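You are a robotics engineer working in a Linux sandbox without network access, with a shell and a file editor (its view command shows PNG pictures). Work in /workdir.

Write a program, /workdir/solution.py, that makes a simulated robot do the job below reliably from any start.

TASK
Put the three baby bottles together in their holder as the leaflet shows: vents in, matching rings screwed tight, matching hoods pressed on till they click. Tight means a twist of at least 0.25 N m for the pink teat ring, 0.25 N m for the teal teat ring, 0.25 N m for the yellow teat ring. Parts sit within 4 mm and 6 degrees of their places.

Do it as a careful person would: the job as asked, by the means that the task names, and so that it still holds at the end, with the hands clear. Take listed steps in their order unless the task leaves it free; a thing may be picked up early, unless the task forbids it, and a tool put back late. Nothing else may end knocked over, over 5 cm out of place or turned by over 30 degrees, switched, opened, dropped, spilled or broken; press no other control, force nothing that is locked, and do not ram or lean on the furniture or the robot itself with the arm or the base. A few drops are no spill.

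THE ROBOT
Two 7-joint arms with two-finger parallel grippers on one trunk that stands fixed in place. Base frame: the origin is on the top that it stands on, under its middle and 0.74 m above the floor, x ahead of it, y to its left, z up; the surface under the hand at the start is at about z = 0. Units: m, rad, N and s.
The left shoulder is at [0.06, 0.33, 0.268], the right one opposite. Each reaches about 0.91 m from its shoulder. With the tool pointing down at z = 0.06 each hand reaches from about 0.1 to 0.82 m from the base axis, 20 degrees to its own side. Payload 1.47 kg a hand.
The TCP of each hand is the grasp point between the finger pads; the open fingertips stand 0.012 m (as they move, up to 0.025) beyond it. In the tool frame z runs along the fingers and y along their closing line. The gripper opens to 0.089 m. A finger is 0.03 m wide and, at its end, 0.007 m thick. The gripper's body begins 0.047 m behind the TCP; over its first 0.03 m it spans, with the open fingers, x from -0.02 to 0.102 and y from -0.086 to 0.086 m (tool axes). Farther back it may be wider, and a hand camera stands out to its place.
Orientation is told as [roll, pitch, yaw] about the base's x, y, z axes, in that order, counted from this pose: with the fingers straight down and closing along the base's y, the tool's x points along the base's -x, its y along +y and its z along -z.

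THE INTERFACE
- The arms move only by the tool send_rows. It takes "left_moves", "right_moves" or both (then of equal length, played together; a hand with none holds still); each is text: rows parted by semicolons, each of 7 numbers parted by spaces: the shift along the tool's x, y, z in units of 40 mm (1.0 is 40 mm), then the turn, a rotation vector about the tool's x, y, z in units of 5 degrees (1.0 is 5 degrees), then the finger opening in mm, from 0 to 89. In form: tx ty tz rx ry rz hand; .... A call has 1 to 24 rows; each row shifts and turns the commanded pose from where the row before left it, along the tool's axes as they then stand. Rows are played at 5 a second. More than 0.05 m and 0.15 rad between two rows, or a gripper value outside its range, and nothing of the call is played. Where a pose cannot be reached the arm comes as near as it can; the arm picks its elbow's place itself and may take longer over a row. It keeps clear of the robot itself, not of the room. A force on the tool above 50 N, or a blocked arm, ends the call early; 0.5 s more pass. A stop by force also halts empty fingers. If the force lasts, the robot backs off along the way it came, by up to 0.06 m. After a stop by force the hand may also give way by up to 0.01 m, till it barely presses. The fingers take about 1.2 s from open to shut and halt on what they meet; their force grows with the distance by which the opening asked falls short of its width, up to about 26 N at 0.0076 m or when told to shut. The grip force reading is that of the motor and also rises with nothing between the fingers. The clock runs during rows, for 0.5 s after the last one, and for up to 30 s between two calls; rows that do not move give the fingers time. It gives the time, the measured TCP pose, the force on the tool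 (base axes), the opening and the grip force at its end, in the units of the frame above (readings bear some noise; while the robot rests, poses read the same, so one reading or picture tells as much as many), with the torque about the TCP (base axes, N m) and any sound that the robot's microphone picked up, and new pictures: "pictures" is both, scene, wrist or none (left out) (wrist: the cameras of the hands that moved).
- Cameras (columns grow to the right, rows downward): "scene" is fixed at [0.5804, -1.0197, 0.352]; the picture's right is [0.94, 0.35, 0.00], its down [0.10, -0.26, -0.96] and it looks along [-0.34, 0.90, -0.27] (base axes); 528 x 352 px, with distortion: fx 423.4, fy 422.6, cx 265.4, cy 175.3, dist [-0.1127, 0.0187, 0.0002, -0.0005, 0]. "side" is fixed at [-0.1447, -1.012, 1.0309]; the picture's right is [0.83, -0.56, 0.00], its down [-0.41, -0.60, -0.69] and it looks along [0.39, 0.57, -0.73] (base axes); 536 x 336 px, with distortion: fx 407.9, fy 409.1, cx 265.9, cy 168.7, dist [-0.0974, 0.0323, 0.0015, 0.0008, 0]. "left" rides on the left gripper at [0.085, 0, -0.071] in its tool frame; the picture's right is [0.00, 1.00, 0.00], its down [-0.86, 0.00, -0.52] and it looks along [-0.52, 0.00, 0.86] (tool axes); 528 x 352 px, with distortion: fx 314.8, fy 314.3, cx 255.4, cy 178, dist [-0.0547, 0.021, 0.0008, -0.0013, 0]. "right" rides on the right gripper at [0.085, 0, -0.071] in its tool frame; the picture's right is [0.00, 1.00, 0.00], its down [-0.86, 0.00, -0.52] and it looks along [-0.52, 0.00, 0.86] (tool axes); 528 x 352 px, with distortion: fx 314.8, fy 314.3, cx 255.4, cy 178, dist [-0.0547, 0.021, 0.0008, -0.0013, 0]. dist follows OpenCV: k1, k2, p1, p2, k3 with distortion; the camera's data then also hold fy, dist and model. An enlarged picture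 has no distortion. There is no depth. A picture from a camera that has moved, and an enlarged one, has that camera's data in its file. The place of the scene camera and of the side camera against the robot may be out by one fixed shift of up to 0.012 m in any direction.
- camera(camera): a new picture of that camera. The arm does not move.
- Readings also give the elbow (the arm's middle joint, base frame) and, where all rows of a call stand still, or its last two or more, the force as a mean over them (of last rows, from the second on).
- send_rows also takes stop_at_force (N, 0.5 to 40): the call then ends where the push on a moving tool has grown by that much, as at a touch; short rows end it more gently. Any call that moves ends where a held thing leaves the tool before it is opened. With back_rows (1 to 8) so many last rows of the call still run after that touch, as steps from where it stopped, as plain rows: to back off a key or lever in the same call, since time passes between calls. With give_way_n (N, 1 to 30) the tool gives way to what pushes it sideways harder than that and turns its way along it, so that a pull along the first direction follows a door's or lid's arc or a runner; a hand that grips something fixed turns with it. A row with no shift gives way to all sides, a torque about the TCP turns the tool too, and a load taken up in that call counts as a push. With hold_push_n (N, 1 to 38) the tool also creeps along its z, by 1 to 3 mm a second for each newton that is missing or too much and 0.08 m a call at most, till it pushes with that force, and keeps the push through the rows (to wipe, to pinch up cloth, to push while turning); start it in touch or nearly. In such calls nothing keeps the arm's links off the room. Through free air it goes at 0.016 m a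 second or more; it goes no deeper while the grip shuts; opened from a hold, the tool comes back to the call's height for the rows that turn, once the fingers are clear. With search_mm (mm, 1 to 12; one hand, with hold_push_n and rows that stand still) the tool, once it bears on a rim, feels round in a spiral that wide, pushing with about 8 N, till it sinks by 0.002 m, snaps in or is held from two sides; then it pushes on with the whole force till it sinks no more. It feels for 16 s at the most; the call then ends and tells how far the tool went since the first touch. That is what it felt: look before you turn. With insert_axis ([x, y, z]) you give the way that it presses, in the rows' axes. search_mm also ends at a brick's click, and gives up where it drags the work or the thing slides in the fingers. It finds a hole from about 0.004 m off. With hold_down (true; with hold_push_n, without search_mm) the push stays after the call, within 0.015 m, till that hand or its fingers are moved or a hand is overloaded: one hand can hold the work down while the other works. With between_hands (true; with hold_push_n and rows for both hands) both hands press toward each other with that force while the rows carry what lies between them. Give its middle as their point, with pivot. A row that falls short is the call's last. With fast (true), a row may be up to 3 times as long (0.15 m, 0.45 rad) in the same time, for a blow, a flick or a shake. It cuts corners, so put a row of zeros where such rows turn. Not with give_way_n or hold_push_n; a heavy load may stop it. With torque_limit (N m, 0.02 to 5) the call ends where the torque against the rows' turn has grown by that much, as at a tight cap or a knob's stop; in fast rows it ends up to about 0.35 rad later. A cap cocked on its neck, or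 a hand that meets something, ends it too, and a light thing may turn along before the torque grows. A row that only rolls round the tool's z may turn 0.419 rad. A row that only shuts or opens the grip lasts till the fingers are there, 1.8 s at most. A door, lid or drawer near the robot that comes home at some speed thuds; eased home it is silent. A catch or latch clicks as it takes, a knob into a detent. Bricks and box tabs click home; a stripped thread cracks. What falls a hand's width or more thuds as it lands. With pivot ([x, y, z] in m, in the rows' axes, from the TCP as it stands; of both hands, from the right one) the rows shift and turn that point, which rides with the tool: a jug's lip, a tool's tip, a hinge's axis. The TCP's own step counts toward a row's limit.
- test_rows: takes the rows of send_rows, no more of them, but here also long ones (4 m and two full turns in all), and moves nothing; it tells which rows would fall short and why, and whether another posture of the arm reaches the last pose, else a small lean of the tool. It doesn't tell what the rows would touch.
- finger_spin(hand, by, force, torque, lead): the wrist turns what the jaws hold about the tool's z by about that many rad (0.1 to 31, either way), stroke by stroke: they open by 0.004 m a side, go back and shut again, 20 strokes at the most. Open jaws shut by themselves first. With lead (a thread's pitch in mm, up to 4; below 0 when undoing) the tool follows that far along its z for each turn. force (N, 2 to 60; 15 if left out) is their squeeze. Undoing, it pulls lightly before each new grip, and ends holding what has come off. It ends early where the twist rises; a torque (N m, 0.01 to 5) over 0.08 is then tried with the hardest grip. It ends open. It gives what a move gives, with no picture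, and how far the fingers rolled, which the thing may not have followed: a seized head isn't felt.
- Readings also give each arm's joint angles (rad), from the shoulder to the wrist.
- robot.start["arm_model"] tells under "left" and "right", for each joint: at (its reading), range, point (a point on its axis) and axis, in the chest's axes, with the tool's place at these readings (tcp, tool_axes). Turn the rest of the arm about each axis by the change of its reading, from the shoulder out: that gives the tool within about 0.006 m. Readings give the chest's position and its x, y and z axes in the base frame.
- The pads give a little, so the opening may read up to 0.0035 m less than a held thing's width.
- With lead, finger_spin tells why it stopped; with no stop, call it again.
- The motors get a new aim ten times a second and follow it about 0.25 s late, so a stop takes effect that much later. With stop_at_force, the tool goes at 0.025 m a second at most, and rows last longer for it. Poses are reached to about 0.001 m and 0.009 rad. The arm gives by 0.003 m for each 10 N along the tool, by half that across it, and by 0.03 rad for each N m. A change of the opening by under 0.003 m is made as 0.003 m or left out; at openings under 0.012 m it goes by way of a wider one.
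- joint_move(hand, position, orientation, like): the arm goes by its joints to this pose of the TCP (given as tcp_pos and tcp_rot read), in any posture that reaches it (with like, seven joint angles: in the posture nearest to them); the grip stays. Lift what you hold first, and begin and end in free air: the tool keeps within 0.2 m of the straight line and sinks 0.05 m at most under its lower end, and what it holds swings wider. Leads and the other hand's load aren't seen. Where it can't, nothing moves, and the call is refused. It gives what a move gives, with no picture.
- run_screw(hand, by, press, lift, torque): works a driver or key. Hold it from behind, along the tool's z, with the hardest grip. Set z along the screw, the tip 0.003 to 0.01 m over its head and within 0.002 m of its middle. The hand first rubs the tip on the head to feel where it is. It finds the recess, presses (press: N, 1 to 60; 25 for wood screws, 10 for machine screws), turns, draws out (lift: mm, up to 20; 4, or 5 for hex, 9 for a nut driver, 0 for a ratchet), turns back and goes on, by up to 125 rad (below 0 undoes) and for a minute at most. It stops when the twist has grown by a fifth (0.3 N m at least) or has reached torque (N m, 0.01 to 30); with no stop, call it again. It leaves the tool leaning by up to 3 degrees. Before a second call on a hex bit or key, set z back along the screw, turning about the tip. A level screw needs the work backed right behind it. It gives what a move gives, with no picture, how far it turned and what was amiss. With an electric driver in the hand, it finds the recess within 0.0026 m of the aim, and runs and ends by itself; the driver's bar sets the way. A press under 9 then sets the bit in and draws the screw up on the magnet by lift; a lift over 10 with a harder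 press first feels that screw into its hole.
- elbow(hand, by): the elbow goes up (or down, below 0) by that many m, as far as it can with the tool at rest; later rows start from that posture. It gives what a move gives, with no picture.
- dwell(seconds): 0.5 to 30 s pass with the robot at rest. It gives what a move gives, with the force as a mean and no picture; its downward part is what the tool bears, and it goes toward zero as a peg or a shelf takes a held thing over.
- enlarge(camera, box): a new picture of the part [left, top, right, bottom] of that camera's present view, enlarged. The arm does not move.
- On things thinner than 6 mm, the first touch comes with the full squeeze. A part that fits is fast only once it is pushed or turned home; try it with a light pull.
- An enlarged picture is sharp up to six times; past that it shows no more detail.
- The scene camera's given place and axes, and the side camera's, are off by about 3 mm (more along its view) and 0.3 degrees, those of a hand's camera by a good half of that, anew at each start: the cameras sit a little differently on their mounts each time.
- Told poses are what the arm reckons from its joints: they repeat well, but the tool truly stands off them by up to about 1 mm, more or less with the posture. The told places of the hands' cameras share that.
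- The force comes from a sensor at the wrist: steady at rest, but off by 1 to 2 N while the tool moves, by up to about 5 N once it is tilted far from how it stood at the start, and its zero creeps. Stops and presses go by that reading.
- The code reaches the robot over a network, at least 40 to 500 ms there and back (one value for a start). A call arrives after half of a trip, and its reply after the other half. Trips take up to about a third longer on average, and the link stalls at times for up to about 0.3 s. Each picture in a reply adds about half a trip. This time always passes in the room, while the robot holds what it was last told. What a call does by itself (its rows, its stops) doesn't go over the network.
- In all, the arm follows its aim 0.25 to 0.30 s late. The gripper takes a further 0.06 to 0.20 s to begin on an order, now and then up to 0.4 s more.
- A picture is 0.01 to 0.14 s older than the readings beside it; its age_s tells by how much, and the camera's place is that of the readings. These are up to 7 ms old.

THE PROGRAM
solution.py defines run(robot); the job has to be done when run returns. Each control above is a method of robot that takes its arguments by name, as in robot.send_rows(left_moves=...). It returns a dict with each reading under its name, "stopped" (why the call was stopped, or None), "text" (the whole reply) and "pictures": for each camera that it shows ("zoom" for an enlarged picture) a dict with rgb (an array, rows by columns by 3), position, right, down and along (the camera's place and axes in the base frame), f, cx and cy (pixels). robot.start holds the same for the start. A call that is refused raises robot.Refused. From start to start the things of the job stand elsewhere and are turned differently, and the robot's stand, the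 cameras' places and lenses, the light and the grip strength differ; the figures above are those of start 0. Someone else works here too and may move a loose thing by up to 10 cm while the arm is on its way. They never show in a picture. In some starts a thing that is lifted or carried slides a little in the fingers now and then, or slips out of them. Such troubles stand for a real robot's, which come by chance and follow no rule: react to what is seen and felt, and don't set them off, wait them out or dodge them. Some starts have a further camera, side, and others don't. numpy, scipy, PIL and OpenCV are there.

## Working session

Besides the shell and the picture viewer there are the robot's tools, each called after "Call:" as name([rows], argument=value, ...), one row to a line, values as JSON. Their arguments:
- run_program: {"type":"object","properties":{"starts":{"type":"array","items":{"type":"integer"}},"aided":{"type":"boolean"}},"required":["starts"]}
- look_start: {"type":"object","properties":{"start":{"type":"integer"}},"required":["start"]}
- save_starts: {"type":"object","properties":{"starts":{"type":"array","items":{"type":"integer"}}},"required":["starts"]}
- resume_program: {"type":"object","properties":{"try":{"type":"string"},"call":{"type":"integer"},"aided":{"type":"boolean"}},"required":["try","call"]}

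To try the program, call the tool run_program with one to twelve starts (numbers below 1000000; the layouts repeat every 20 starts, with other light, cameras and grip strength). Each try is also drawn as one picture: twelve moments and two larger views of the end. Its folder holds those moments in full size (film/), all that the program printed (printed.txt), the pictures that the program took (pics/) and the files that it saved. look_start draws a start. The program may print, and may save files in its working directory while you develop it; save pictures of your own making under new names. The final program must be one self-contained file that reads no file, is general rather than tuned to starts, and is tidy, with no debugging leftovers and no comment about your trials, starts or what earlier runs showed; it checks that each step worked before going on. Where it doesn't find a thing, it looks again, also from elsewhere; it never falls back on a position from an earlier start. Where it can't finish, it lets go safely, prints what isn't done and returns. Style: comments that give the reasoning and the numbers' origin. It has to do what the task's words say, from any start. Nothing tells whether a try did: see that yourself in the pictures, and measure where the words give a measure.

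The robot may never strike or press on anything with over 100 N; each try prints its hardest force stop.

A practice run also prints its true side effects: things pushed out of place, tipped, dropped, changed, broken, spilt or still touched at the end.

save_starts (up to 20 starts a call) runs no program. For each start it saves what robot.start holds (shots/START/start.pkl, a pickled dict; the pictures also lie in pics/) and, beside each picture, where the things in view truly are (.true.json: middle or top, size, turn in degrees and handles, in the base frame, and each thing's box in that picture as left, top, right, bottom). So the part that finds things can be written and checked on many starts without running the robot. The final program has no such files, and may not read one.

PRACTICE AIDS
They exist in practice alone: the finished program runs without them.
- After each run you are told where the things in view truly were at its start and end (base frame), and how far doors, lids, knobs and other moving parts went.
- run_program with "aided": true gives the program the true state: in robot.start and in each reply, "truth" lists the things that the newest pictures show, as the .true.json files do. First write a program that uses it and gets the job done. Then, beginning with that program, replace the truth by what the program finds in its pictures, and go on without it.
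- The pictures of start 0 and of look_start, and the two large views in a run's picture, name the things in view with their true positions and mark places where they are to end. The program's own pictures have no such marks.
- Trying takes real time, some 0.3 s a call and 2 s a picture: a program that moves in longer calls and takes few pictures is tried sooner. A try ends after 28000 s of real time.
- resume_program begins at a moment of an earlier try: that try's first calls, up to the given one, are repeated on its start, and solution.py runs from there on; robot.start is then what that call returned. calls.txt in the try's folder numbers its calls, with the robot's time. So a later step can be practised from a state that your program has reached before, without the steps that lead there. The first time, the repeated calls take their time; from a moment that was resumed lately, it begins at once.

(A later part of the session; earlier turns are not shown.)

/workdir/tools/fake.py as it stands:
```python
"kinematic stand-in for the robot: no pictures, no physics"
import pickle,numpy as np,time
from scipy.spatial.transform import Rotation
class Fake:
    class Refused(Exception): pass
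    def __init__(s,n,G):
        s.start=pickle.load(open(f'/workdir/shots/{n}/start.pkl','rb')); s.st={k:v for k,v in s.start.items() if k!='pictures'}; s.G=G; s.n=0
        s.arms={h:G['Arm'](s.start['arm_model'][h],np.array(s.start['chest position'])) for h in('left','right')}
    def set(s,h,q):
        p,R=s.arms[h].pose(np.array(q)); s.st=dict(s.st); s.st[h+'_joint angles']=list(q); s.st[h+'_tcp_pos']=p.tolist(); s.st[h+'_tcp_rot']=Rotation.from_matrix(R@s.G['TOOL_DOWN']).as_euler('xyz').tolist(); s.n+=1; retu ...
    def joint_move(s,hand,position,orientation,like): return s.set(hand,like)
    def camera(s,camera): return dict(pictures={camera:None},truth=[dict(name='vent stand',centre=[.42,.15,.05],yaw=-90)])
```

```bash
cd /workdir && cat src/70_plans.py
```

```text
# ----------------------------------------------------------------------------- planning

# A way to have the hand at a part. part: as it then stands; (p, R): the tool's pose there;
# q: the postures from there back to where the empty hand hovers, at the given opening;
# lift: the corners of the loaded hand's path, from p on; q_lifted: the posture at its end.
Way = namedtuple("Way", "cost hand hold part p R q opening lift q_lifted")

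SPINS = np.radians(np.arange(0, 360, 15))
LEANS = np.radians([0, 180] + [sign * lean for lean in (15, 30, 40, 50, 60, 72, 87, 110, 135) for sign in (-1, 1)])


def way_back(p, R, opening):
    """The empty hand comes in along its own axis over the last 65 mm, which takes the fingertips
    past the tallest part. Gives where that begins, and where it hovers before, at travel height."""
    spheres, near = hand_spheres(opening), p - 0.065 * R[..., 2]
    slant = unit(UP - R[..., 2])
    lowest = near[..., 2] + (R[..., 2, :] @ spheres[:, :3].T - spheres[:, 3]).min(-1)
    rise = np.maximum((Mover.TRAVEL_HEIGHT - lowest) / np.maximum(slant[..., 2], 0.5), 0.03)
    return near, near + slant * rise[..., None]


def stations(corners):
    """Points along the lines between corners, closer at each line's start."""
    return np.stack([corners[0]] + [a + (b - a) * k for a, b in zip(corners, corners[1:]) for k in (0.15, 0.35, 0.6, 1)], -2)


def arc(p, R, centre, angles):
    """Poses swung clockwise, as seen from above, about the upright through centre."""
    swing = turn(-UP * np.asarray(angles)[:, None])
    return centre + (swing @ (p - centre)[..., None, :, None])[..., 0], swing @ R[..., None, :, :]


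class Planner:
    """Chooses hands, holds and postures for the scene as it stands. A cost of 1 is as bad as a
    tool that leans by 1 rad. The arm that is not being planned for is taken as parked.
    whim: a random cost of up to this much for each hold, so that a failed plan is not repeated."""

    CROWD = 0.2  # m: how far from its work a leaning hand can meet a loose part

    def __init__(self, mover, whim=0.0):
        self.mover, self.scene, self.whim, self.known = mover, mover.scene, whim, {}

    def along(self, hand, q, p, R, spheres, skip, close):
        """Follow paths (p, R)[path, station] from postures q. Gives the postures and a cost at each
        station, infinite where it won't do. The things in close are those being worked on, whose
        places are known to a millimetre; the others get 2.5 mm at least, and 20 mm if they can."""
        mover, arm, shape = self.mover, self.mover.arms[hand], p.shape[:2]
        p, R = p.reshape(-1, 3), np.broadcast_to(R, shape + (3, 3)).reshape(-1, 3, 3)
        q, good = arm.follow(p, R, np.repeat(q, shape[1], 0), steps=9)
        things, table, robot = mover.gaps(hand, q, spheres, [skip, *close], mover.body(other(hand), mover.parked(other(hand))))
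        points = p[:, None] + spheres[:, :3] @ np.swapaxes(R, 1, 2)
        for thing in close:
            good &= (thing.distance(points) - spheres[:, 3]).min(1) > 0.001
        for posture in mover.unreached[hand]:
            good &= np.abs(q - posture).max(1) > 0.25
        good &= (things > 0.0025) & (table > 0.002) & (robot > 0.01) & (arm.room(q) > 0)
        tight = np.clip(1 - np.array([things / 0.02, robot / 0.04, arm.room(q) / 0.3]), 0, 1)
        cost = np.where(good, [1.5, 1, 0.5] @ tight ** 2, np.inf).reshape(shape)
        q = q.reshape(shape + (7,))
        # Near a singular posture the joints race, and the robot would not follow as reckoned.
        cost[:, 1:] += np.where(np.abs(np.diff(q, axis=1)).max(2) > 0.6, np.inf, 0)
        return q, cost

    def ways(self, hand, hold, part, gape, under=(), lift=None):
        """The ways for a hand to come to a part with its fingers wider by gape, and if a lift is
        given, to go along that with the part; the best first."""
        opening, shut = hold.width + gape, hand_spheres(hold.width)
        # Round an upright part the spins are squared to the holder, whose wells leave little room.
        p, R = hold.tool_poses(part, SPINS + self.scene.holder.yaw * (part.tilt < 0.1))
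        points = p[:, None] + shut[:, :3] @ np.swapaxes(R, 1, 2)
        free = (np.minimum(self.scene.distance(points, [hold.part]), points[..., 2]) - shut[:, 3]).min(1) > 0.001
        q, index = self.mover.arms[hand].solve(p[free], R[free], (0, 0.7, -0.7), (1, -1)) if free.any() else ((), ())
        if not len(q):
            return []
        p, R = p[free][index], R[free][index]
        back, cost = self.along(hand, q, stations([p, *way_back(p, R, opening)]), R[:, None], hand_spheres(opening),
                                hold.part, [part, *under])
        cost, lifted = cost.max(1), q
        if lift is not None:
            path, more = self.along(hand, q, stations([p + step for step in lift]), R[:, None], shut, hold.part, under)
            cost, lifted = np.maximum(cost, more.max(1)), path[:, -1]
        # Best are an upright tool, level jaws, an upright elbow, a plain wrist and a short way there.
        cost += angle_between(R[..., 2], -UP) ** 2 + 2 * R[:, 2, 1] ** 2 + np.abs(q) @ [0, 0, 0.15, 0, 0.08, 0, 0.03]
        cost += 0.04 * norm((q - self.mover.joints(hand)) * JOINT_WEIGHTS) + 30 * (0.02 - gape)
        cost += 0.5 * (q[:, 5] < 0.3) + self.whim * self.mover.random.uniform()
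        return [Way(cost[i], hand, hold, part, p[i], R[i], back[i], opening, lift, lifted[i])
                for i in np.argsort(cost) if cost[i] < np.inf]

    def gaps_along(self, part, path, skip):
        """A part's gaps to the other things as it is shifted along a path."""
        spheres, steps = part.spheres(), np.vstack([np.linspace(a, b, 30) for a, b in zip(path, path[1:])])
        return (self.scene.distance(spheres[:, :3] + steps[:, None], skip) - spheres[:, 3]).min(1)

    def lifts(self, part, skip):
        """Paths that take a part up to travel height: straight up, or else drawn out from under
        something first."""
        spheres = part.spheres()
        top = UP * max(part.shape.entry + 0.05, Mover.TRAVEL_HEIGHT - (spheres[:, 2] - spheres[:, 3]).min())
        straight, paths = [0 * UP, top], []
        for path in [straight] + [[0 * UP, 0.008 * UP, 0.008 * UP + out, top + out] for far in (0.03, 0.06, 0.1)
                                  for out in far * heading(SPINS[::2])]:
            gaps = self.gaps_along(part, path, skip)
            if gaps.min() > min(0.003, gaps[0] - 0.001):
                if path is straight:
                    break
                paths.append((norm(path[2]) - 4 * min(gaps[-30:].min(), 0.012), path))
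        return [path for _, path in sorted(paths, key=lambda pair: pair[0])[:5]] or [straight]

    def carrying(self, hand, hold, pose, under=()):
        """The ways to take a part up from a pose, which are also those to set it down there."""
        if under and hold.shape is VENT:
            pose = self.over_rim(hold, pose)
            if pose.base[2] > VENT.seat + 0.025:  # that would be dropping it
                return []
        found = []
        for lift, gape in itertools.product(self.lifts(pose, [hold.part, *under]), (0.02, 0.011)):
            if not found or (found[0].cost > 1.5 and gape < 0.02):
                found = sorted(found + self.ways(hand, hold, pose, gape, under, lift), key=lambda way: way.cost)
        return found

    @staticmethod
    def over_rim(hold, seat):
        """The fingers reach below a vent's flange, so it is let go where they clear the bottle's
        rim by 3 mm, and slides home by its weight."""
        pads = hand_spheres(hold.width)
        pads = pads[pads[:, 2] > -0.02]
        lowest = seat.base[2] + ((pads[:, :3] - hold.base) @ hold.axis - pads[:, 3]).min()
        return seat.copy(seat.base + UP * max(BOTTLE.seat + BOTTLE.height + 0.003 - lowest, 0))

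    def transfer(self, part, start, end, under=(), hold=Hold.by_waist):
        """Ways to pick a part up at start with a hold that also lets it be put at end, or None."""
        def options(hand, lean, pose, below):
            key = hand, hold, lean, part, pose
                self.known[key] = self.carrying(hand, hold(part, lean), pose, below)

        def blind(lean):  # a vent whose flange faces the camera hides its tube
            return 0.8 * (part.shape is VENT and 0.4 < lean < 1.2)

        def least_cost(lean):
            return (abs(lean) - start.tilt) ** 2 + (abs(lean) - end.tilt) ** 2 + blind(lean)

        best, cost = None, 7.0
        for lean, hand in itertools.product(sorted(LEANS, key=least_cost), HANDS):
            # Between them the two ends always cost some 0.4 more than their leaning does.
            if least_cost(lean) + 0.4 < cost and self.known.get((hand, hold, lean, part, end), True):
                picks = options(hand, lean, start, ())
                puts = picks and options(hand, lean, end, under)
                if puts and picks[0].cost + puts[0].cost + blind(lean) < cost:
                    best, cost = picks, picks[0].cost + puts[0].cost + blind(lean)
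        return best

    def table_poses(self, part):
        """Poses on free spots of the table that both arms reach; its usual way of resting first."""
        spots = np.array([(x, y, 0) for x in np.arange(0.14, 0.53, 0.025) for y in np.arange(-0.35, 0.36, 0.025)])
        room = self.scene.distance(spots + 0.02 * UP, [part])
        score, chosen = np.minimum(room, 0.11) - 0.12 * norm(spots - [0.33, 0, 0]) - (room < 0.05), []
        for point in self.scene.crowded:
            score -= 0.2 * (norm((spots - point)[:, :2]) < self.CROWD)
        for i in np.argsort(-score):
            if score[i] > -0.5 and len(chosen) < 5 and all(norm(spots[i] - spot) > 0.1 for spot in chosen):
                chosen.append(spots[i])
        for tilt, spot in itertools.product(part.shape.rests[:1 if part.shape is VENT else 2], chosen):
            for towards in SPINS[::4] if tilt else [0]:
                pose = part.rested(tilt, towards, spot)
                if (self.scene.distance(pose.spheres()[:, :3], [part]) - pose.spheres()[:, 3]).min() > 0.015:
                    yield pose

    def direct(self, part, seat, under):
        return self.transfer(part, part, seat, under)

    def detour(self, part, seat, under, hold=Hold.by_waist):
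        """Ways to pick a part up and lay it on the table so that it can be taken to its seat."""
        for pose in self.table_poses(part):
            picks = self.transfer(part, part, pose, hold=hold)
            if picks and self.transfer(part, pose, seat, under):
                return picks

    def detour_by_tube(self, part, seat, under):
        return part.shape is VENT and self.detour(part, seat, under, Hold.by_tube)

    def clearing(self, work):
        """Ways to pick up the nearest loose part that may keep the hands from their work on another."""
        self.scene.crowded = [work.middle] + self.scene.crowded[:1]
        apart = {part: norm((part.middle - work.middle)[:2]) for part in self.scene.loose() if part.seen and part is not work}
        for part in sorted((part for part in apart if apart[part] < self.CROWD), key=apart.get):
            for pose in itertools.islice(self.table_poses(part), 12):
                picks = self.transfer(part, part, pose)
                if picks:
                    return picks

    def laying(self, hand, hold, seat=None, under=()):
        """Ways to lay a held part on the table; if possible so that it can be taken to its seat."""
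        first = None
        for pose in self.table_poses(hold.part):
            puts = self.carrying(hand, hold, pose)
            if puts and (seat is None or self.transfer(hold.part, pose, seat, under)):
                return puts
            first = first or puts
        return first

    def pushing(self, part, seat, under):
        """Ways to slide a part that lies against something out along its length, with the shut
        fingertips behind one end (or on a vent's cone), 12 mm above its axis."""
        ends = (1, 0.045 if part.shape is VENT else -0.024), (-1, part.shape.height + 0.024)
        for far, (sense, z) in itertools.product((0.05, 0.08, 0.11), ends if abs(part.axis[2]) < 0.6 else ()):
            shift = sense * far * unit(part.axis * [1, 1, 0])
            if (self.gaps_along(part, [0 * UP, shift], [part]).min() > -0.008
                    and self.transfer(part, part.copy(part.base + shift), seat, under)):
                stroke = shift * (1 + 0.01 / far)  # the fingers start 10 mm short of it
                ways = [way for hand in HANDS for lean in np.radians([-110, -87, -72, 72, 87, 110])
                        for way in self.ways(hand, Hold(part, lean, z, 0, finger_reach(0.012) + 0.012, 0.012), part, 0,
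                                             lift=[0 * UP, stroke, shift + 0.01 * UP, shift + 0.12 * UP])]
                if ways:
                    return sorted(ways, key=lambda way: way.cost)

    def pressing(self, stack):
        """Ways to bring the shut fingertips 5 mm over a hood's flat top; if the tool has to lean,
        their lower corner goes over the middle."""
        hood = stack[-1]
        holds = [Hold(hood, lean, HOOD.height, -0.012 * np.sign(lean), finger_reach(0.012) + 0.005, 0.012)
                 for lean in np.radians([0, -15, 15, -30, 30])]
        return sorted((way for hand in HANDS for hold in holds for way in self.ways(hand, hold, hood, 0, stack[:-1])),
                      key=lambda way: way.cost)

    def steadying(self, hand, stack):
        """Ways to hold a bottle from the side, midway between the holder and the ring. The camera
        goes underneath, to be out of the other hand's way; it lets the tool lean by 60 degrees."""
        found = {}
        for lean in np.radians([-60, -48, -36]):
            ways = self.ways(hand, Hold(stack[0], lean, 0.058, 0, 0.010, BOTTLE.waist[1]), stack[0], 0.012, stack[1:])
            for way in ways:  # for each spin, the best with the elbow leaning either way
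                found.setdefault((lean, *way.p.round(5), round(way.q[0, 2] / 0.7)), way)
        return sorted(found.values(), key=lambda way: way.cost - 0.8 * angle_between(way.R[:, 2], -UP) ** 2)[:30]

    def screwing(self, stack):
        """A bottle spins in its well, so it takes both hands. Gives plans, the best first: (cost,
        the way of the hand that turns the ring, its stroke in rad, the way of the steadying hand)."""
        ring, plans, angles = stack[-1], [], np.arange(0, 2.1, 0.25)
        steadying = {hand: self.steadying(other(hand), stack) for hand in HANDS}
        for lean, hand in itertools.product(np.radians([0, -15, 15, -30, 30]), HANDS):
            hold = Hold.by_waist(ring, lean)
            ways = self.ways(hand, hold, ring, 0.012, stack[:-1])[:50] if steadying[hand] else []
            if not ways or (lean and len(plans) > 3):
                continue
            spheres = hand_spheres(ways[0].opening)
            p, R, back = (np.array([getattr(way, name) for way in ways]) for name in ("p", "R", "q"))
            stroke, cost = self.along(hand, back[:, 0], *arc(p, R, ring.base, angles), spheres, ring, stack[:-1])
            centres, radii = self.padded(hand, np.concatenate([stroke, back], 1), spheres)
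            for steady in steadying[hand]:
                theirs, their_radii = self.padded(steady.hand, steady.q, hand_spheres(steady.opening))
                gaps = sphere_gaps(centres, radii, theirs[0], their_radii)
                # The turning hand waits at its hover while the other comes in.
                waiting = sphere_gaps(centres[:, -1:], radii, theirs, their_radii).min(1)
                clear = (gaps[:, :len(angles)] > 0.002) & (cost < np.inf)
                length = angles[np.maximum(np.cumprod(clear, 1).sum(1) - 1, 0)]
                length *= (gaps[:, len(angles):].min(1) > 0.002) & (waiting > 0.005)
                total = [way.cost + steady.cost for way in ways] + 1.5 / np.maximum(length, 1e-3)
                best = np.argmin(total)
                if length[best] > 0:
                    plans.append((total[best], ways[best], length[best], steady))
        return sorted(plans, key=lambda plan: plan[0])

    def padded(self, hand, q, spheres):
        """An arm's spheres, those of its links 8 mm fatter: the robot places its elbow itself."""
        centres, radii = self.mover.arms[hand].spheres(q.reshape(-1, 7), spheres)
        return centres.reshape(q.shape[:-1] + (-1, 3)), radii + 0.008 * (np.arange(len(radii)) < len(ARM_SPHERES))
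```

```bash
cd /workdir && cat src/80_job.py
```

```text
# ----------------------------------------------------------------------------- the job


class Job:
    """Works through the leaflet's steps: bottles into their wells, vents, teat rings, hoods.
    Each step is chosen from the scene as it is then believed to be, so that after any trouble
    it is enough to back out and look."""

    PATIENCE = 8  # troubles in a row at one well before it is left as it is
    TIGHT = 0.35  # N m: the 0.25 asked, 0.05 that the thread takes to run, and 0.05 for the sensor's error
    PITCH = 0.004 / (2 * np.pi)  # m that a ring sinks for each rad

    def __init__(self, robot):
        self.scene = Scene()
        self.mover = Mover(robot, self.scene)
        self.eyes = Eyes(self.mover)
        self.exits = []  # for each hand that is in among the things: (hand, opening, corners of its way out)
        self.troubles = Counter()  # by well
        self.well = None  # the one being worked on
        self.doubt = True  # does the table have to be surveyed?
        # A refused call, or a picture on which the geometry breaks down, is met like any other trouble.
        self.mishaps = Trouble, robot.Refused, ValueError, IndexError, cv2.error

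    # --- what to do next

    def stage(self, colour):
        """How many of the leaflet's steps are done in a well."""
        stack = self.scene.stacks[colour]
        return len(stack) - bool(stack and stack[-1].shape in (RING, HOOD) and not stack[-1].fast)

    def due(self):
        wells = [colour for colour in COLOURS if self.stage(colour) < len(SHAPES) and self.troubles[colour] < self.PATIENCE]
        return [colour for colour in wells if self.stage(colour) == min(map(self.stage, wells))]

    def work(self):
        checked = False
        for _ in range(150):  # some 35 steps are needed
            try:
                self.withdraw()
                if self.doubt and not any(self.mover.load.values()):
                    self.eyes.survey()
                    self.doubt, checked = False, True
                if self.due():
                    checked = False
                    self.step()
                elif checked or any(self.mover.load.values()):
                    return
                else:
                    self.doubt = True  # a last look over it all
            except self.mishaps as trouble:
                print(f"Trouble: {trouble}.")
                self.doubt = self.doubt or not isinstance(trouble, Replan)
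                self.troubles.update([self.well] if self.well else COLOURS)
                self.well = None
                if min(self.troubles[colour] for colour in COLOURS) > self.PATIENCE:
                    return

    def step(self):
        scene, wells = self.scene, self.due()
        planner = Planner(self.mover, whim=0.5 * max(max(self.troubles[colour] for colour in wells) - 1, 0))
        for hand in HANDS:
            if self.mover.load[hand]:
                return self.deliver(planner, hand, wells)
        for self.well in wells:
            stack = scene.stacks[self.well]
            if len(stack) > self.stage(self.well):
                plan, act = (planner.screwing, self.screw) if stack[-1].shape is RING else (planner.pressing, self.click)
                ways = plan(stack)
                if not ways:
                    return self.make_room(planner, stack[-1])
                act(ways, stack[-1])
                stack[-1].fast, self.troubles[self.well] = True, 0
                return
        tasks = [(part, colour) for part in scene.loose() for colour in wells if part.seen and scene.fits(part, colour)]
        if not tasks:
            raise Trouble(f"a part for the {self.well} bottle is missing")
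        for plan, act in ((planner.direct, self.pick), (planner.detour, self.pick), (planner.pushing, self.push),
                          (planner.detour_by_tube, self.pick)):
            for part, self.well in tasks:
                ways = plan(part, scene.seat(part, self.well), scene.under(self.well))
                if ways:
                    return act(ways)
        self.make_room(planner, tasks[-1][0])

    def make_room(self, planner, work):
        ways = planner.clearing(work)
        if not ways:
            raise Trouble(f"the {work} can't be reached")
        self.pick(ways)

    def deliver(self, planner, hand, wells):
        """Take a held part to its seat; or to the table, if this hold won't do or keeps failing, or
        if the hand is needed for a survey."""
        scene, hold, seat, under = self.scene, self.mover.load[hand], None, ()
        for self.well in (colour for colour in wells if scene.fits(hold.part, colour)):
            seat, under = scene.seat(hold.part, self.well), scene.under(self.well)
            ways = not self.doubt and self.troubles[self.well] % 4 != 3 and planner.carrying(hand, hold, seat, under)
            if ways:
                return self.put(ways, self.well)
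        self.put(planner.laying(hand, hold, seat, under))
        self.troubles.update([self.well])

    def finish(self):
        """Lay down what is held, take the arms away, and tell what is left."""
        mover = self.mover
        for hand in 2 * HANDS:
            try:
                self.withdraw()
                if mover.load[hand]:
                    self.put(Planner(mover).laying(hand, mover.load[hand]))
                mover.park(hand)
            except self.mishaps as trouble:
                print(f"Trouble: {trouble}.")
        steps = ("bottle in its well", "vent in", "teat ring screwed tight", "hood clicked on")
        left = [f"{colour}: {', '.join(steps[self.stage(colour):])}" for colour in COLOURS if self.stage(colour) < len(steps)]
        print("Not done: " + "; ".join(left) + "." if left else "All three bottles are put together.")

    # --- getting in and out

    def reach(self, ways, loaded=False):
        """Travel to the start of the first of these ways to which there is a route."""
        for way in (ways or [])[:6]:
            self.mover.use(way.hand)
            if not loaded:
                self.mover.grip(way.hand, way.opening)
            if self.mover.travel(way.hand, way.q_lifted if loaded else way.q[-1]):
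                return way
        raise Trouble("there is no clear way")

    def approach(self, way, colour=None):
        """From its hover, bring an empty hand to a loose part, or to the stack in a well. It looks
        twice on the way, since things may have been moved. Gives the tool's pose there."""
        mover, hand, part, p, R = self.mover, way.hand, way.hold.part, way.p, way.R
        near, hover = way_back(p, R, way.opening) - p
        self.exits.append((hand, way.opening, [p + near, p + hover]))
        for offset in (hover, near):
            mover.slide(hand, p + offset, R)
            self.look(hand, part.middle, colour, None if colour else part)
            p, R = self.corrected(way, part)
        mover.slide(hand, p - 0.06 * R[:, 2], R)
        self.exits[-1] = hand, way.opening, way_back(p, R, way.opening)
        mover.slide(hand, p, stop_at_force=5)
        return p, R

    def look(self, hand, point, colour=None, part=None):
        """Take a close look at a well or at a loose part, and at what stands round it."""
        view = self.eyes.close_view(hand, point)
        if part and not self.eyes.shows([view], part):
            raise Trouble(f"the {part} is not where it was")
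        if colour and self.eyes.well_shows(view, colour) is False:
            raise Trouble(f"the {self.scene.under(colour)[-1]} is not in its place")
        if self.troubles[self.well] < 3:  # what has outlasted several surveys is a trick of the light
            self.eyes.check_round(view, point)

    @staticmethod
    def corrected(way, part):
        """The tool's pose for a part as it is now known, if the plan's clearances still hold there."""
        p, R = way.hold.tool_pose(part, way.R)
        if norm(p - way.p) > 0.007 or norm(turn_between(R, way.R)) > 0.1:
            raise Replan(f"the {part} is a little off")
        return p, R

    def withdraw(self):
        """Take the hands out of tight places as they came, the last one in first."""
        mover = self.mover
        self.check_loads()
        while self.exits:
            hand, opening, corners = self.exits.pop()
            if opening and abs(mover.asked[hand] - opening) > 0.001:
                mover.grip(hand, opening)
            for corner in corners:
                for _ in range(2):  # a part that slips out stops the move
                    if corner[2] < mover.pose(hand)[0][2] - 0.002 or not mover.rows(hand, corner):
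                        break
        self.check_loads()

    def check_loads(self):
        """The fingers shut further once a part has slipped out."""
        for hand, hold in self.mover.load.items():
            if hold and self.mover.opening(hand) < 0.6 * hold.width:
                hold.part.base, self.mover.load[hand] = self.mover.pose(hand)[0], None
                raise Trouble(f"the {hold.part} has slipped out")

    # --- taking and putting

    def close_on(self, hand, hold):
        self.mover.grip(hand, 0)
        # The pads give up to 3.5 mm, and a hood's thin wall as much again.
        if not 0.85 * hold.width - 0.003 < self.mover.opening(hand) < hold.width + 0.003:
            raise Trouble(f"the fingers have missed the {hold.part}")

    def pick(self, ways):
        way = self.reach(ways)
        p = self.approach(way)[0]
        self.close_on(way.hand, way.hold)
        self.mover.load[way.hand], way.hold.part.seen = way.hold, False
        self.exits[-1] = way.hand, None, [p + step for step in way.lift[1:]]
        self.withdraw()

    def push(self, ways):
        way = self.reach(ways)
        p, part = self.approach(way)[0], way.hold.part
        self.mover.rows(way.hand, p + way.lift[1], stop_at_force=4)
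        shift = (self.mover.pose(way.hand)[0] - p) * [1, 1, 0]
        self.exits[-1] = way.hand, None, [p + shift + step - way.lift[1] for step in way.lift[2:]]
        part.base = part.base + shift - 0.01 * unit(shift)
        self.doubt = True  # it may have rolled
        self.troubles.update([self.well])

    def put(self, ways, colour=None):
        """Set the held part into a well, or on the table. It may have slid in the fingers, so it is
        measured with its place in one picture from above, and again just before they meet."""
        scene, mover = self.scene, self.mover
        way = self.reach(ways, loaded=True)
        hand, hold, part, p, R = way.hand, way.hold, way.hold.part, way.p, way.R
        hanging = colour and part.shape is VENT
        self.exits.append((hand, None, [p + step for step in way.lift[1:]]))
        above = UP * (0.012 + (part.shape.entry if colour else 0.01))
        for offset in (way.lift[-1], above):
            mover.slide(hand, p + offset, R)
            self.check_loads()
            self.look(hand, way.part.middle, colour)
            seat = scene.seat(part, colour) if colour else way.part
            goal = Planner.over_rim(hold, seat) if hanging else seat
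            p, R = self.corrected(way, goal)
        mover.slide(hand, p + above, R)
        free = mover.force(hand)[2]
        mover.rows(hand, p - UP * (0 if hanging else 0.004), stop_at_force=3)
        if colour and not hanging:
            self.work_in(hand, free, p[2], ring=part.shape is RING)
        self.check_loads()
        now = hold.carried(*mover.pose(hand))
        if now.base[2] > goal.base[2] + 0.004 or norm(now.base - goal.base) > 0.012:
            raise Replan(f"the {part} does not go down")
        mover.press(hand, 0.5, free, deepest=np.inf)
        self.exits[-1] = hand, way.opening, way_back(*mover.pose(hand), way.opening)
        mover.load[hand] = None
        part.put(seat)
        if colour:
            scene.stacks[colour].append(part)
        self.withdraw()
        self.look(hand, seat.middle, colour, None if colour else part)
        if colour:
            self.troubles[colour] = 0

    def work_in(self, hand, free, height, ring):
        """A part that is a millimetre or two off catches on the rim. A light push slides it in, well
        short of the 20 N at which it would slide in the fingers; failing that, it feels round."""
        mover = self.mover
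        if ring or mover.pose(hand)[0][2] > height + 0.002:
            mover.press(hand, 11, free, deepest=height - 0.004)
        if mover.pose(hand)[0][2] > height + 0.0035:
            mover.rows(hand, hold_push_n=10, search_mm=4, insert_axis=(-UP @ mover.aim[hand][1]).tolist())

    # --- fastening

    def screw(self, plans, ring):
        """One hand holds the bottle while the other turns the ring, stroke by stroke."""
        mover = self.mover
        way, stroke, steady = self.take_places(plans)
        self.approach(steady, ring.colour)
        self.close_on(steady.hand, steady.hold)
        hand, (p, R) = way.hand, self.approach(way, ring.colour)
        turned, start = 0.0, ring.base[2]
        # The thread has 1.4 turns, and up to one more may pass before it takes.
        for _ in range(int(6 * np.pi / stroke) + 3):
            free, zero = mover.force(hand)[2], self.twist(hand, ring)
            self.close_on(hand, way.hold)
            mover.press(hand, 5, free, deepest=p[2] - 0.008)
            angle, tight = self.turn_ring(hand, ring, stroke, zero)
            turned += angle
            ring.base[2] = RING_HOME if tight else max(start - self.PITCH * turned, RING_HOME)
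            if tight:
                return self.withdraw()
            mover.grip(hand, way.opening)
            p = way.hold.tool_pose(ring, R)[0]
            back = arc(p, R, ring.base, np.linspace(angle, 0, int(abs(angle) / 0.12) + 2))
            if mover.trace(hand, list(zip(*back)), stop_at_force=8):
                raise Trouble(f"the {hand} hand has met something by the {ring}")
            if norm(mover.pose(hand)[0] - p) > 0.002:
                mover.slide(hand, p, R)
        raise Trouble(f"the {ring} does not tighten")

    def take_places(self, plans):
        """The turning hand goes to its hover first: the other arm's shoulder would be in its way."""
        mover = self.mover
        for _, way, stroke, steady in plans[:8]:
            mover.use(way.hand)
            mover.grip(way.hand, way.opening)
            mover.grip(steady.hand, steady.opening)
            if mover.travel(way.hand, way.q[-1]) and mover.travel(steady.hand, steady.q[-1]):
                return way, stroke, steady
        raise Trouble("there is no room to screw the ring on")

    def twist(self, hand, ring):
        """The torque on the tool about a ring's axis, against screwing it on."""
        lever = self.mover.pose(hand)[0] - ring.base
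        return self.mover.state[hand + "_torque"][2] + np.cross(lever, self.mover.force(hand))[2]

    def swing(self, hand, ring, angle, **options):
        """Swing the tool clockwise about a ring, sinking with the thread. Gives how far it went."""
        mover = self.mover
        before, angles = mover.pose(hand)[1], np.linspace(0, angle, int(angle / 0.1) + 2)[1:]
        p, R = arc(*mover.aim[hand], ring.base, angles)
        stopped = mover.trace(hand, list(zip(p - UP * self.PITCH * angles[:, None], R)), **options)
        if (stopped and "torque" not in stopped) or mover.opening(hand) < RING.waist[1] - 0.004:
            raise Trouble(f"the grip on the {ring} is lost")
        return -(before @ turn_between(before, mover.pose(hand)[1]))[2]

    def turn_ring(self, hand, ring, stroke, zero):
        """One stroke; gives how far it went and whether the ring is tight. Once the ring is down, the
        twist grows by 0.08 N m for each 0.1 rad, which is as far as a stop overruns, so the last of it
        is done in small steps. A stop also slackens the arm: the twist tells only after such a step."""
        turned, easy, firm = 0.0, 1, 0
        while turned < stroke - 0.03:
            if easy > 1:
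                angle, easy = self.swing(hand, ring, stroke - turned, torque_limit=0.08), 0
            else:
                angle, twist = self.swing(hand, ring, 0.035), self.twist(hand, ring) - zero
                easy, firm = easy + 1 if twist < 0.11 else 0, firm + (twist > self.TIGHT - 0.06)
                if twist >= self.TIGHT or firm > 6:  # over many readings, the sensor's error evens out
                    return turned + angle, True
            turned += angle
            if angle < 0.005:  # the arm is at the end of its reach
                break
        return turned, False

    def click(self, ways, hood):
        """Press a hood down with the shut fingertips, a few newtons at a time, till it is heard."""
        mover, way = self.mover, self.reach(ways)
        hand, p = way.hand, self.approach(way, hood.colour)[0]
        free, mover.heard = mover.force(hand)[2], ""
        if not mover.rows(hand, p - 0.012 * UP, stop_at_force=3):
            raise Trouble(f"the {hood} is not to be felt")
        for newtons in range(12, 39, 4):  # push fits take up to 30 N
            mover.press(hand, newtons, free, deepest=p[2] - 0.012)
            if "snap" in mover.heard or "click" in mover.heard:
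                return self.withdraw()
        raise Trouble(f"the {hood} does not click")


def run(robot):
    job = Job(robot)
    job.work()
    job.finish()
```

```bash
cd /workdir && cat tools/x_log.py && cat tools/rv.py && cat /tmp/r12.py; ls /tmp/*.py | tail -40
```

```text
# ---- development logging (not part of the final program)
import time as _time, pickle as _pk, traceback as _tb, builtins as _bi
np.set_printoptions(precision=4,suppress=True,linewidth=220)
_L=open('log.txt','w'); _J={}; _N=Counter(); _T=[]
def _log(*a):
    m=_J.get('job'); _bi.print('%6.1f %5.0f #%d'%(m.mover.state['t'] if m else 0,_time.process_time(),_N['calls']),*a,file=_L,flush=True)
def print(*a):
    _log('PRINT',*a); _T.append(' '.join(map(str,a)))
    if str(a[0]).startswith('Trouble'):
        _N['tr']+=1; _log('   at',__import__('sys').exc_info()[0].__name__,[f.name for f in _tb.extract_tb(__import__('sys').exc_info()[2])][1:])
        if _N['tr']<12 and _J.get('last'): _pk.dump(_J['last'],open('tr%02d.pkl'%_N['tr'],'wb'))
def _snap(sc): return dict(parts=[(p.base.copy(),p.axis.copy(),p.seen,p.resting,p.fast) for p in sc.parts],fix=[x and (x.base.copy(),x.yaw) for x in(sc.holder,sc.stand,sc.leaflet)],order=sc.holder and sc.holder.order,stacks={c:[sc.parts.index(p) for p in s] for c,s in sc.stacks.items()})
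_NAME={'bottle':'%s bottle','vent':'vent tube%.0s','teat ring':'%s teat ring','hood':'%s bottle hood'}
def _err(part,truth):
    T=[t for t in truth or() if t['name']==(_NAME[part.shape.name]%part.colour if isinstance(part,Part) else 'bottle holder')]
    if not T: return '?'
    if not isinstance(part,Part): return '%s dyaw %.1f'%(((part.base-T[0]['centre'])*1e3).round(1)[:2],(np.degrees(part.yaw)-T[0]['yaw']+90)%180-90)
    t=min(T,key=lambda t:norm(part.middle-t['centre'])); return '%s tilt %.0f/%.0f'%(((part.middle-t['centre'])*1e3).round(1),np.degrees(part.tilt),t['tilt'])
class _R:
    def __init__(s,r): s.r=r; s.start=r.start; s.Refused=r.Refused
    def __getattr__(s,n):
        def f(**a):
            _N['calls']+=1; q0=n=='joint_move' and _J['job'].mover.joints(a['hand'])
            if _J['job'].mover.state['t']>TMAX or _N['tr']>TRMAX: raise RuntimeError('dev limit')
            try: d=getattr(s.r,n)(**a)
            except s.Refused as e: _log('  REFUSED',n,str(e)[:150],a.get('hand'),np.round(q0,2),np.round(a.get('like',0),2),'other',_J['job'].mover.joints(other(a.get('hand'))).round(2)); raise
            if n=='camera': _J['pic']=d; _N['pics']+=1
            elif n=='send_rows':
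                h='left' if 'left_moves' in a else 'right'
                _log('    rows',h[0],a[h+'_moves'].count(';')+1,{k:v for k,v in a.items() if 'moves' not in k and k!='insert_axis'} or '',d[h+'_tcp_pos'],'F',d[h+'_wrist_force'],'Tz',d[h+'_torque'][2],'op',d[h+'_opening'],(d['stopped'] or '')[:140],d.get('heard') or '')
            elif n=='joint_move':
                e=np.abs(np.array(d[a['hand']+'_joint angles'])-a['like']).max()
                if e>.3 or d['stopped'] or d.get('heard'): _log('    JM',a['hand'],'off %.2f'%e,d['stopped'],d.get('heard'),q0.round(2),np.round(a['like'],2),np.round(d[a['hand']+'_joint angles'],2),'other',_J['job'].mover.joints(other(a['hand'])).round(2))
            return d
        return f
def _wrap(cls,name,show):
    f=getattr(cls,name)
    def g(self,*a,**k):
        _log(name,show(self,*a,**k)); return f(self,*a,**k)
    setattr(cls,name,g)
def _w(w): return w and '%s %s lean %.0f cost %.1f at %s'%(w.hand,w.hold.part,np.degrees(w.hold.lean),w.cost,w.p)
for _n in('pick','push','put'): _wrap(Job,_n,lambda s,w,c=None:'%s %s'%(_w(w and w[0]),c or ''))
for _n in('screw','click'): _wrap(Job,_n,lambda s,p,st:st)
_wrap(Job,'make_room',lambda s,p,w:w)
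_wrap(Job,'approach',lambda s,w,c=None:_w(w))
_survey=Eyes.survey
def _sv(self):
    _log('survey'); _J['views']=[]; pre=_snap(self.scene)
    try: _survey(self)
    finally:
        V,_J['views']=_J['views'],None; _N['sv']+=1; truth=[t for v in V for t in v['reply'].get('truth') or()]
        if 1<_N['sv']<5 or any(not p.seen for p in self.scene.parts) and _N['sv']<7: _pk.dump(dict(views=V,pre=pre,post=_snap(self.scene)),open('sv%02d.pkl'%_N['sv'],'wb'))
        _log('  surveyed',len(V),'unseen',[str(p) for p in self.scene.parts if not p.seen],{c:len(s) for c,s in self.scene.stacks.items()},self.scene.holder and self.scene.holder.order)
        if truth: _log('  err',_err(self.scene.holder,truth),[_err(p,truth) for p in self.scene.parts if p.seen])
Eyes.survey=_sv
_ml=Eyes.measure_load
def _m(v,h,p,R):
    b=_ml(v,h,p,R); _J['sup']=edge_support([v],b); return b
Eyes.measure_load=staticmethod(_m)
_view=Eyes.view
def _vw(self,hand,depth=2.0):
    h=self.mover.load[hand]; before=h and (h.base.copy(),h.axis.copy()); sn=_snap(self.scene)
    v=_view(self,hand,depth); _J['view']=v
    rec=dict(hand=hand,depth=depth,reply=_J['pic'],state={k:x for k,x in self.mover.state.items() if k!='pictures'},mounts={k:m.copy() for k,m in self.mounts.items()},scene=sn,load=h and (self.scene.parts.index(h.part),h.lean,h.z,h.width,*before))
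    if _J.get('views') is not None: _J['views'].append(rec)
    else:
        _J['last']=rec
        if KEEP: _N['kept']+=1; _pk.dump(rec,open('v%03d.pkl'%_N['kept'],'wb'))
    if h: _log('   load',h.part,'moved',((h.at(h.z)-before[0]-h.z*before[1])*1e3).round(1),'%.1f deg'%np.degrees(angle_between(h.axis,before[1])),'sup %.2f'%_J['sup'],'err',_err(h.carried(*self.mover.pose(hand)),_J['pic'].get('truth')))
    return v
Eyes.view=_vw
_look=Job.look
def _lk(self,hand,point,colour=None,part=None):
    t=part or (self.scene.stacks[colour][-1] if colour and self.scene.stacks[colour] else self.scene.holder if colour else None); b=t and t.middle.copy()
    try: _look(self,hand,point,colour,part)
    finally:
        v=_J['view']
        if t: _log('   look',_N['kept'],t,'moved',((t.middle-b)*1e3).round(1),'ev %.2f/%.2f'%evidence([v],t),'edge %d/%d'%edge_counts([v],t,self.scene.things()),'err',_err(t,_J['pic'].get('truth')))
Job.look=_lk
KEEP=False; TMAX=1500; TRMAX=12
def run(robot):
    if 'arm_model' not in robot.start: robot.start['arm_model']=MODEL0
    job=_J['job']=Job(_R(robot))
    try: job.work(); job.finish()
    except Exception: _log(_tb.format_exc()); _T.append(_tb.format_exc()[-100:])
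    _bi.print('t=%.0f cpu=%.0f calls=%d pics=%d'%(job.mover.state['t'],_time.process_time(),_N['calls'],_N['pics']),' | '.join(x.replace('Trouble: ','')[:110] for x in _T)[-900:])
"rebuild a logged view: rv.load(file) -> eyes, view"
import sys,pickle; sys.path.insert(0,'/workdir/tools'); sys.path.insert(0,'/workdir')
import numpy as np, cv2, solution as S
from solution import *
from fake import Fake
np.set_printoptions(precision=4,suppress=True,linewidth=200)
def set_scene(sc,sn):
    for p,(b,a,s,r,f) in zip(sc.parts,sn['parts']): p.base,p.axis,p.seen,p.resting,p.fast=b.copy(),a.copy(),s,r,f
    sc.holder,sc.stand,sc.leaflet=[x and K(*x) for x,K in zip(sn['fix'],(Holder,Stand,Leaflet))]
    if sc.holder: sc.holder.order=sn['order']
    sc.stacks={c:[sc.parts[i] for i in s] for c,s in sn['stacks'].items()}
def start_of(f): return int(f.split('_start')[1].split('/')[0])
def make(f,rec):
    sc=Scene(); fk=Fake(start_of(f)%20,vars(S)); m=Mover(fk,sc); e=Eyes(m); set_scene(sc,rec['scene'])
    for h in HANDS: e.mounts[h][:]=rec['mounts'][h]
    return e
def view(e,rec):
    m=e.mover; m.state=rec['state']; m.robot.camera=lambda camera:rec['reply']; m.load={h:None for h in HANDS}
    if rec['load']:
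        i,lean,z,w,b,a=rec['load']; h=Hold(e.scene.parts[i],lean,z,0,0,w); h.base,h.axis=b.copy(),a.copy(); m.load[rec['hand']]=h
    return e.view(rec['hand'],rec['depth'])
def load(f):
    rec=pickle.load(open(f,'rb')); e=make(f,rec); return e,view(e,rec),rec
PAL=np.array([(0,0,0),(60,110,60),(200,200,200),(0,0,0),(0,0,0),(0,0,0),(255,100,160),(0,200,180),(255,210,0),(80,150,255)],np.uint8)
def draw(e,v,things=None,K=1,labels=True):
    im=cv2.resize(np.clip(v.image,0,255).astype(np.uint8),None,fx=K,fy=K,interpolation=cv2.INTER_CUBIC)
    held=[h.carried(*e.mover.pose(k)) for k,h in e.mover.load.items() if h]
    for t in (things or e.scene.things())+held:
        P,px,_,_=v.outline(t)
        hid=hidden(P,v.position,[o for o in e.scene.things() if o is not t]) if len(P) else []
        for (x,y),h in zip(px,hid): cv2.circle(im,(int((x+.5)*K),int((y+.5)*K)),0 if K==1 else 1,(90,90,255) if h else (255,0,0),-1)
    return np.hstack([im,cv2.resize(PAL[v.labels],None,fx=K,fy=K,interpolation=cv2.INTER_NEAREST)]) if labels else im
def save(ims,n,f='/workdir/out/rv.png'):
    while len(ims)%n: ims.append(ims[0]*0)
    cv2.imwrite(f,np.vstack([np.hstack(ims[i:i+n]) for i in range(0,len(ims),n)])[...,::-1])
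if __name__=='__main__':
    d=sys.argv[1]; save([draw(*load(f'{d}/{n}.pkl')[:2]) for n in sys.argv[2:]],2)
import sys; sys.path.insert(0,'/workdir/tools')
from rv import *
f='runs/030_start12/sv04.pkl'; D=pickle.load(open(f,'rb'))
e=make(f,D['views'][0]); V=[view(e,r) for r in D['views']]; set_scene(e.scene,D['post'])
T=[t for r in D['views'] for t in r['reply']['truth'] if t['name']=='yellow teat ring']; print(len(T),T[0])
c=np.array(T[0]['centre']); ring=e.scene.parts[8]
print([ (np.degrees(t),ring.rested(t).middle[2]) for t in RING.rests])
ims=[]
for v in V:
    px=v.project(c)
    if (px>30).all() and (px<v.size-30).all():
        x,y=px.astype(int); im=draw(e,v); w=v.size[0]
        ims.append(cv2.resize(np.hstack([im[y-30:y+30,x-30:x+30],im[y-30:y+30,w+x-30:w+x+30]]),None,fx=3,fy=3,interpolation=cv2.INTER_NEAREST))
save(ims,4)
for n in (10,16,27):
    ring.seen=False; find_parts(V[:n],[ring],e.scene.things()); print(n,ring.seen,ring.middle,np.degrees(ring.tilt))
    if not ring.seen: find_parts(V[:n],[ring],e.scene.things(),resting=False); print(n,ring.seen,ring.middle,np.degrees(ring.tilt))
/tmp/a.py
/tmp/d.py
/tmp/e.py
/tmp/ed1.py
/tmp/f.py
/tmp/g.py
/tmp/g15.py
/tmp/h.py
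/tmp/keep.py
/tmp/lim.py
/tmp/ov.py
/tmp/plain.py
/tmp/prof.py
/tmp/prof2.py
/tmp/r.py
/tmp/r12.py
/tmp/t.py
/tmp/t1.py
/tmp/v.py
/tmp/x.py
```

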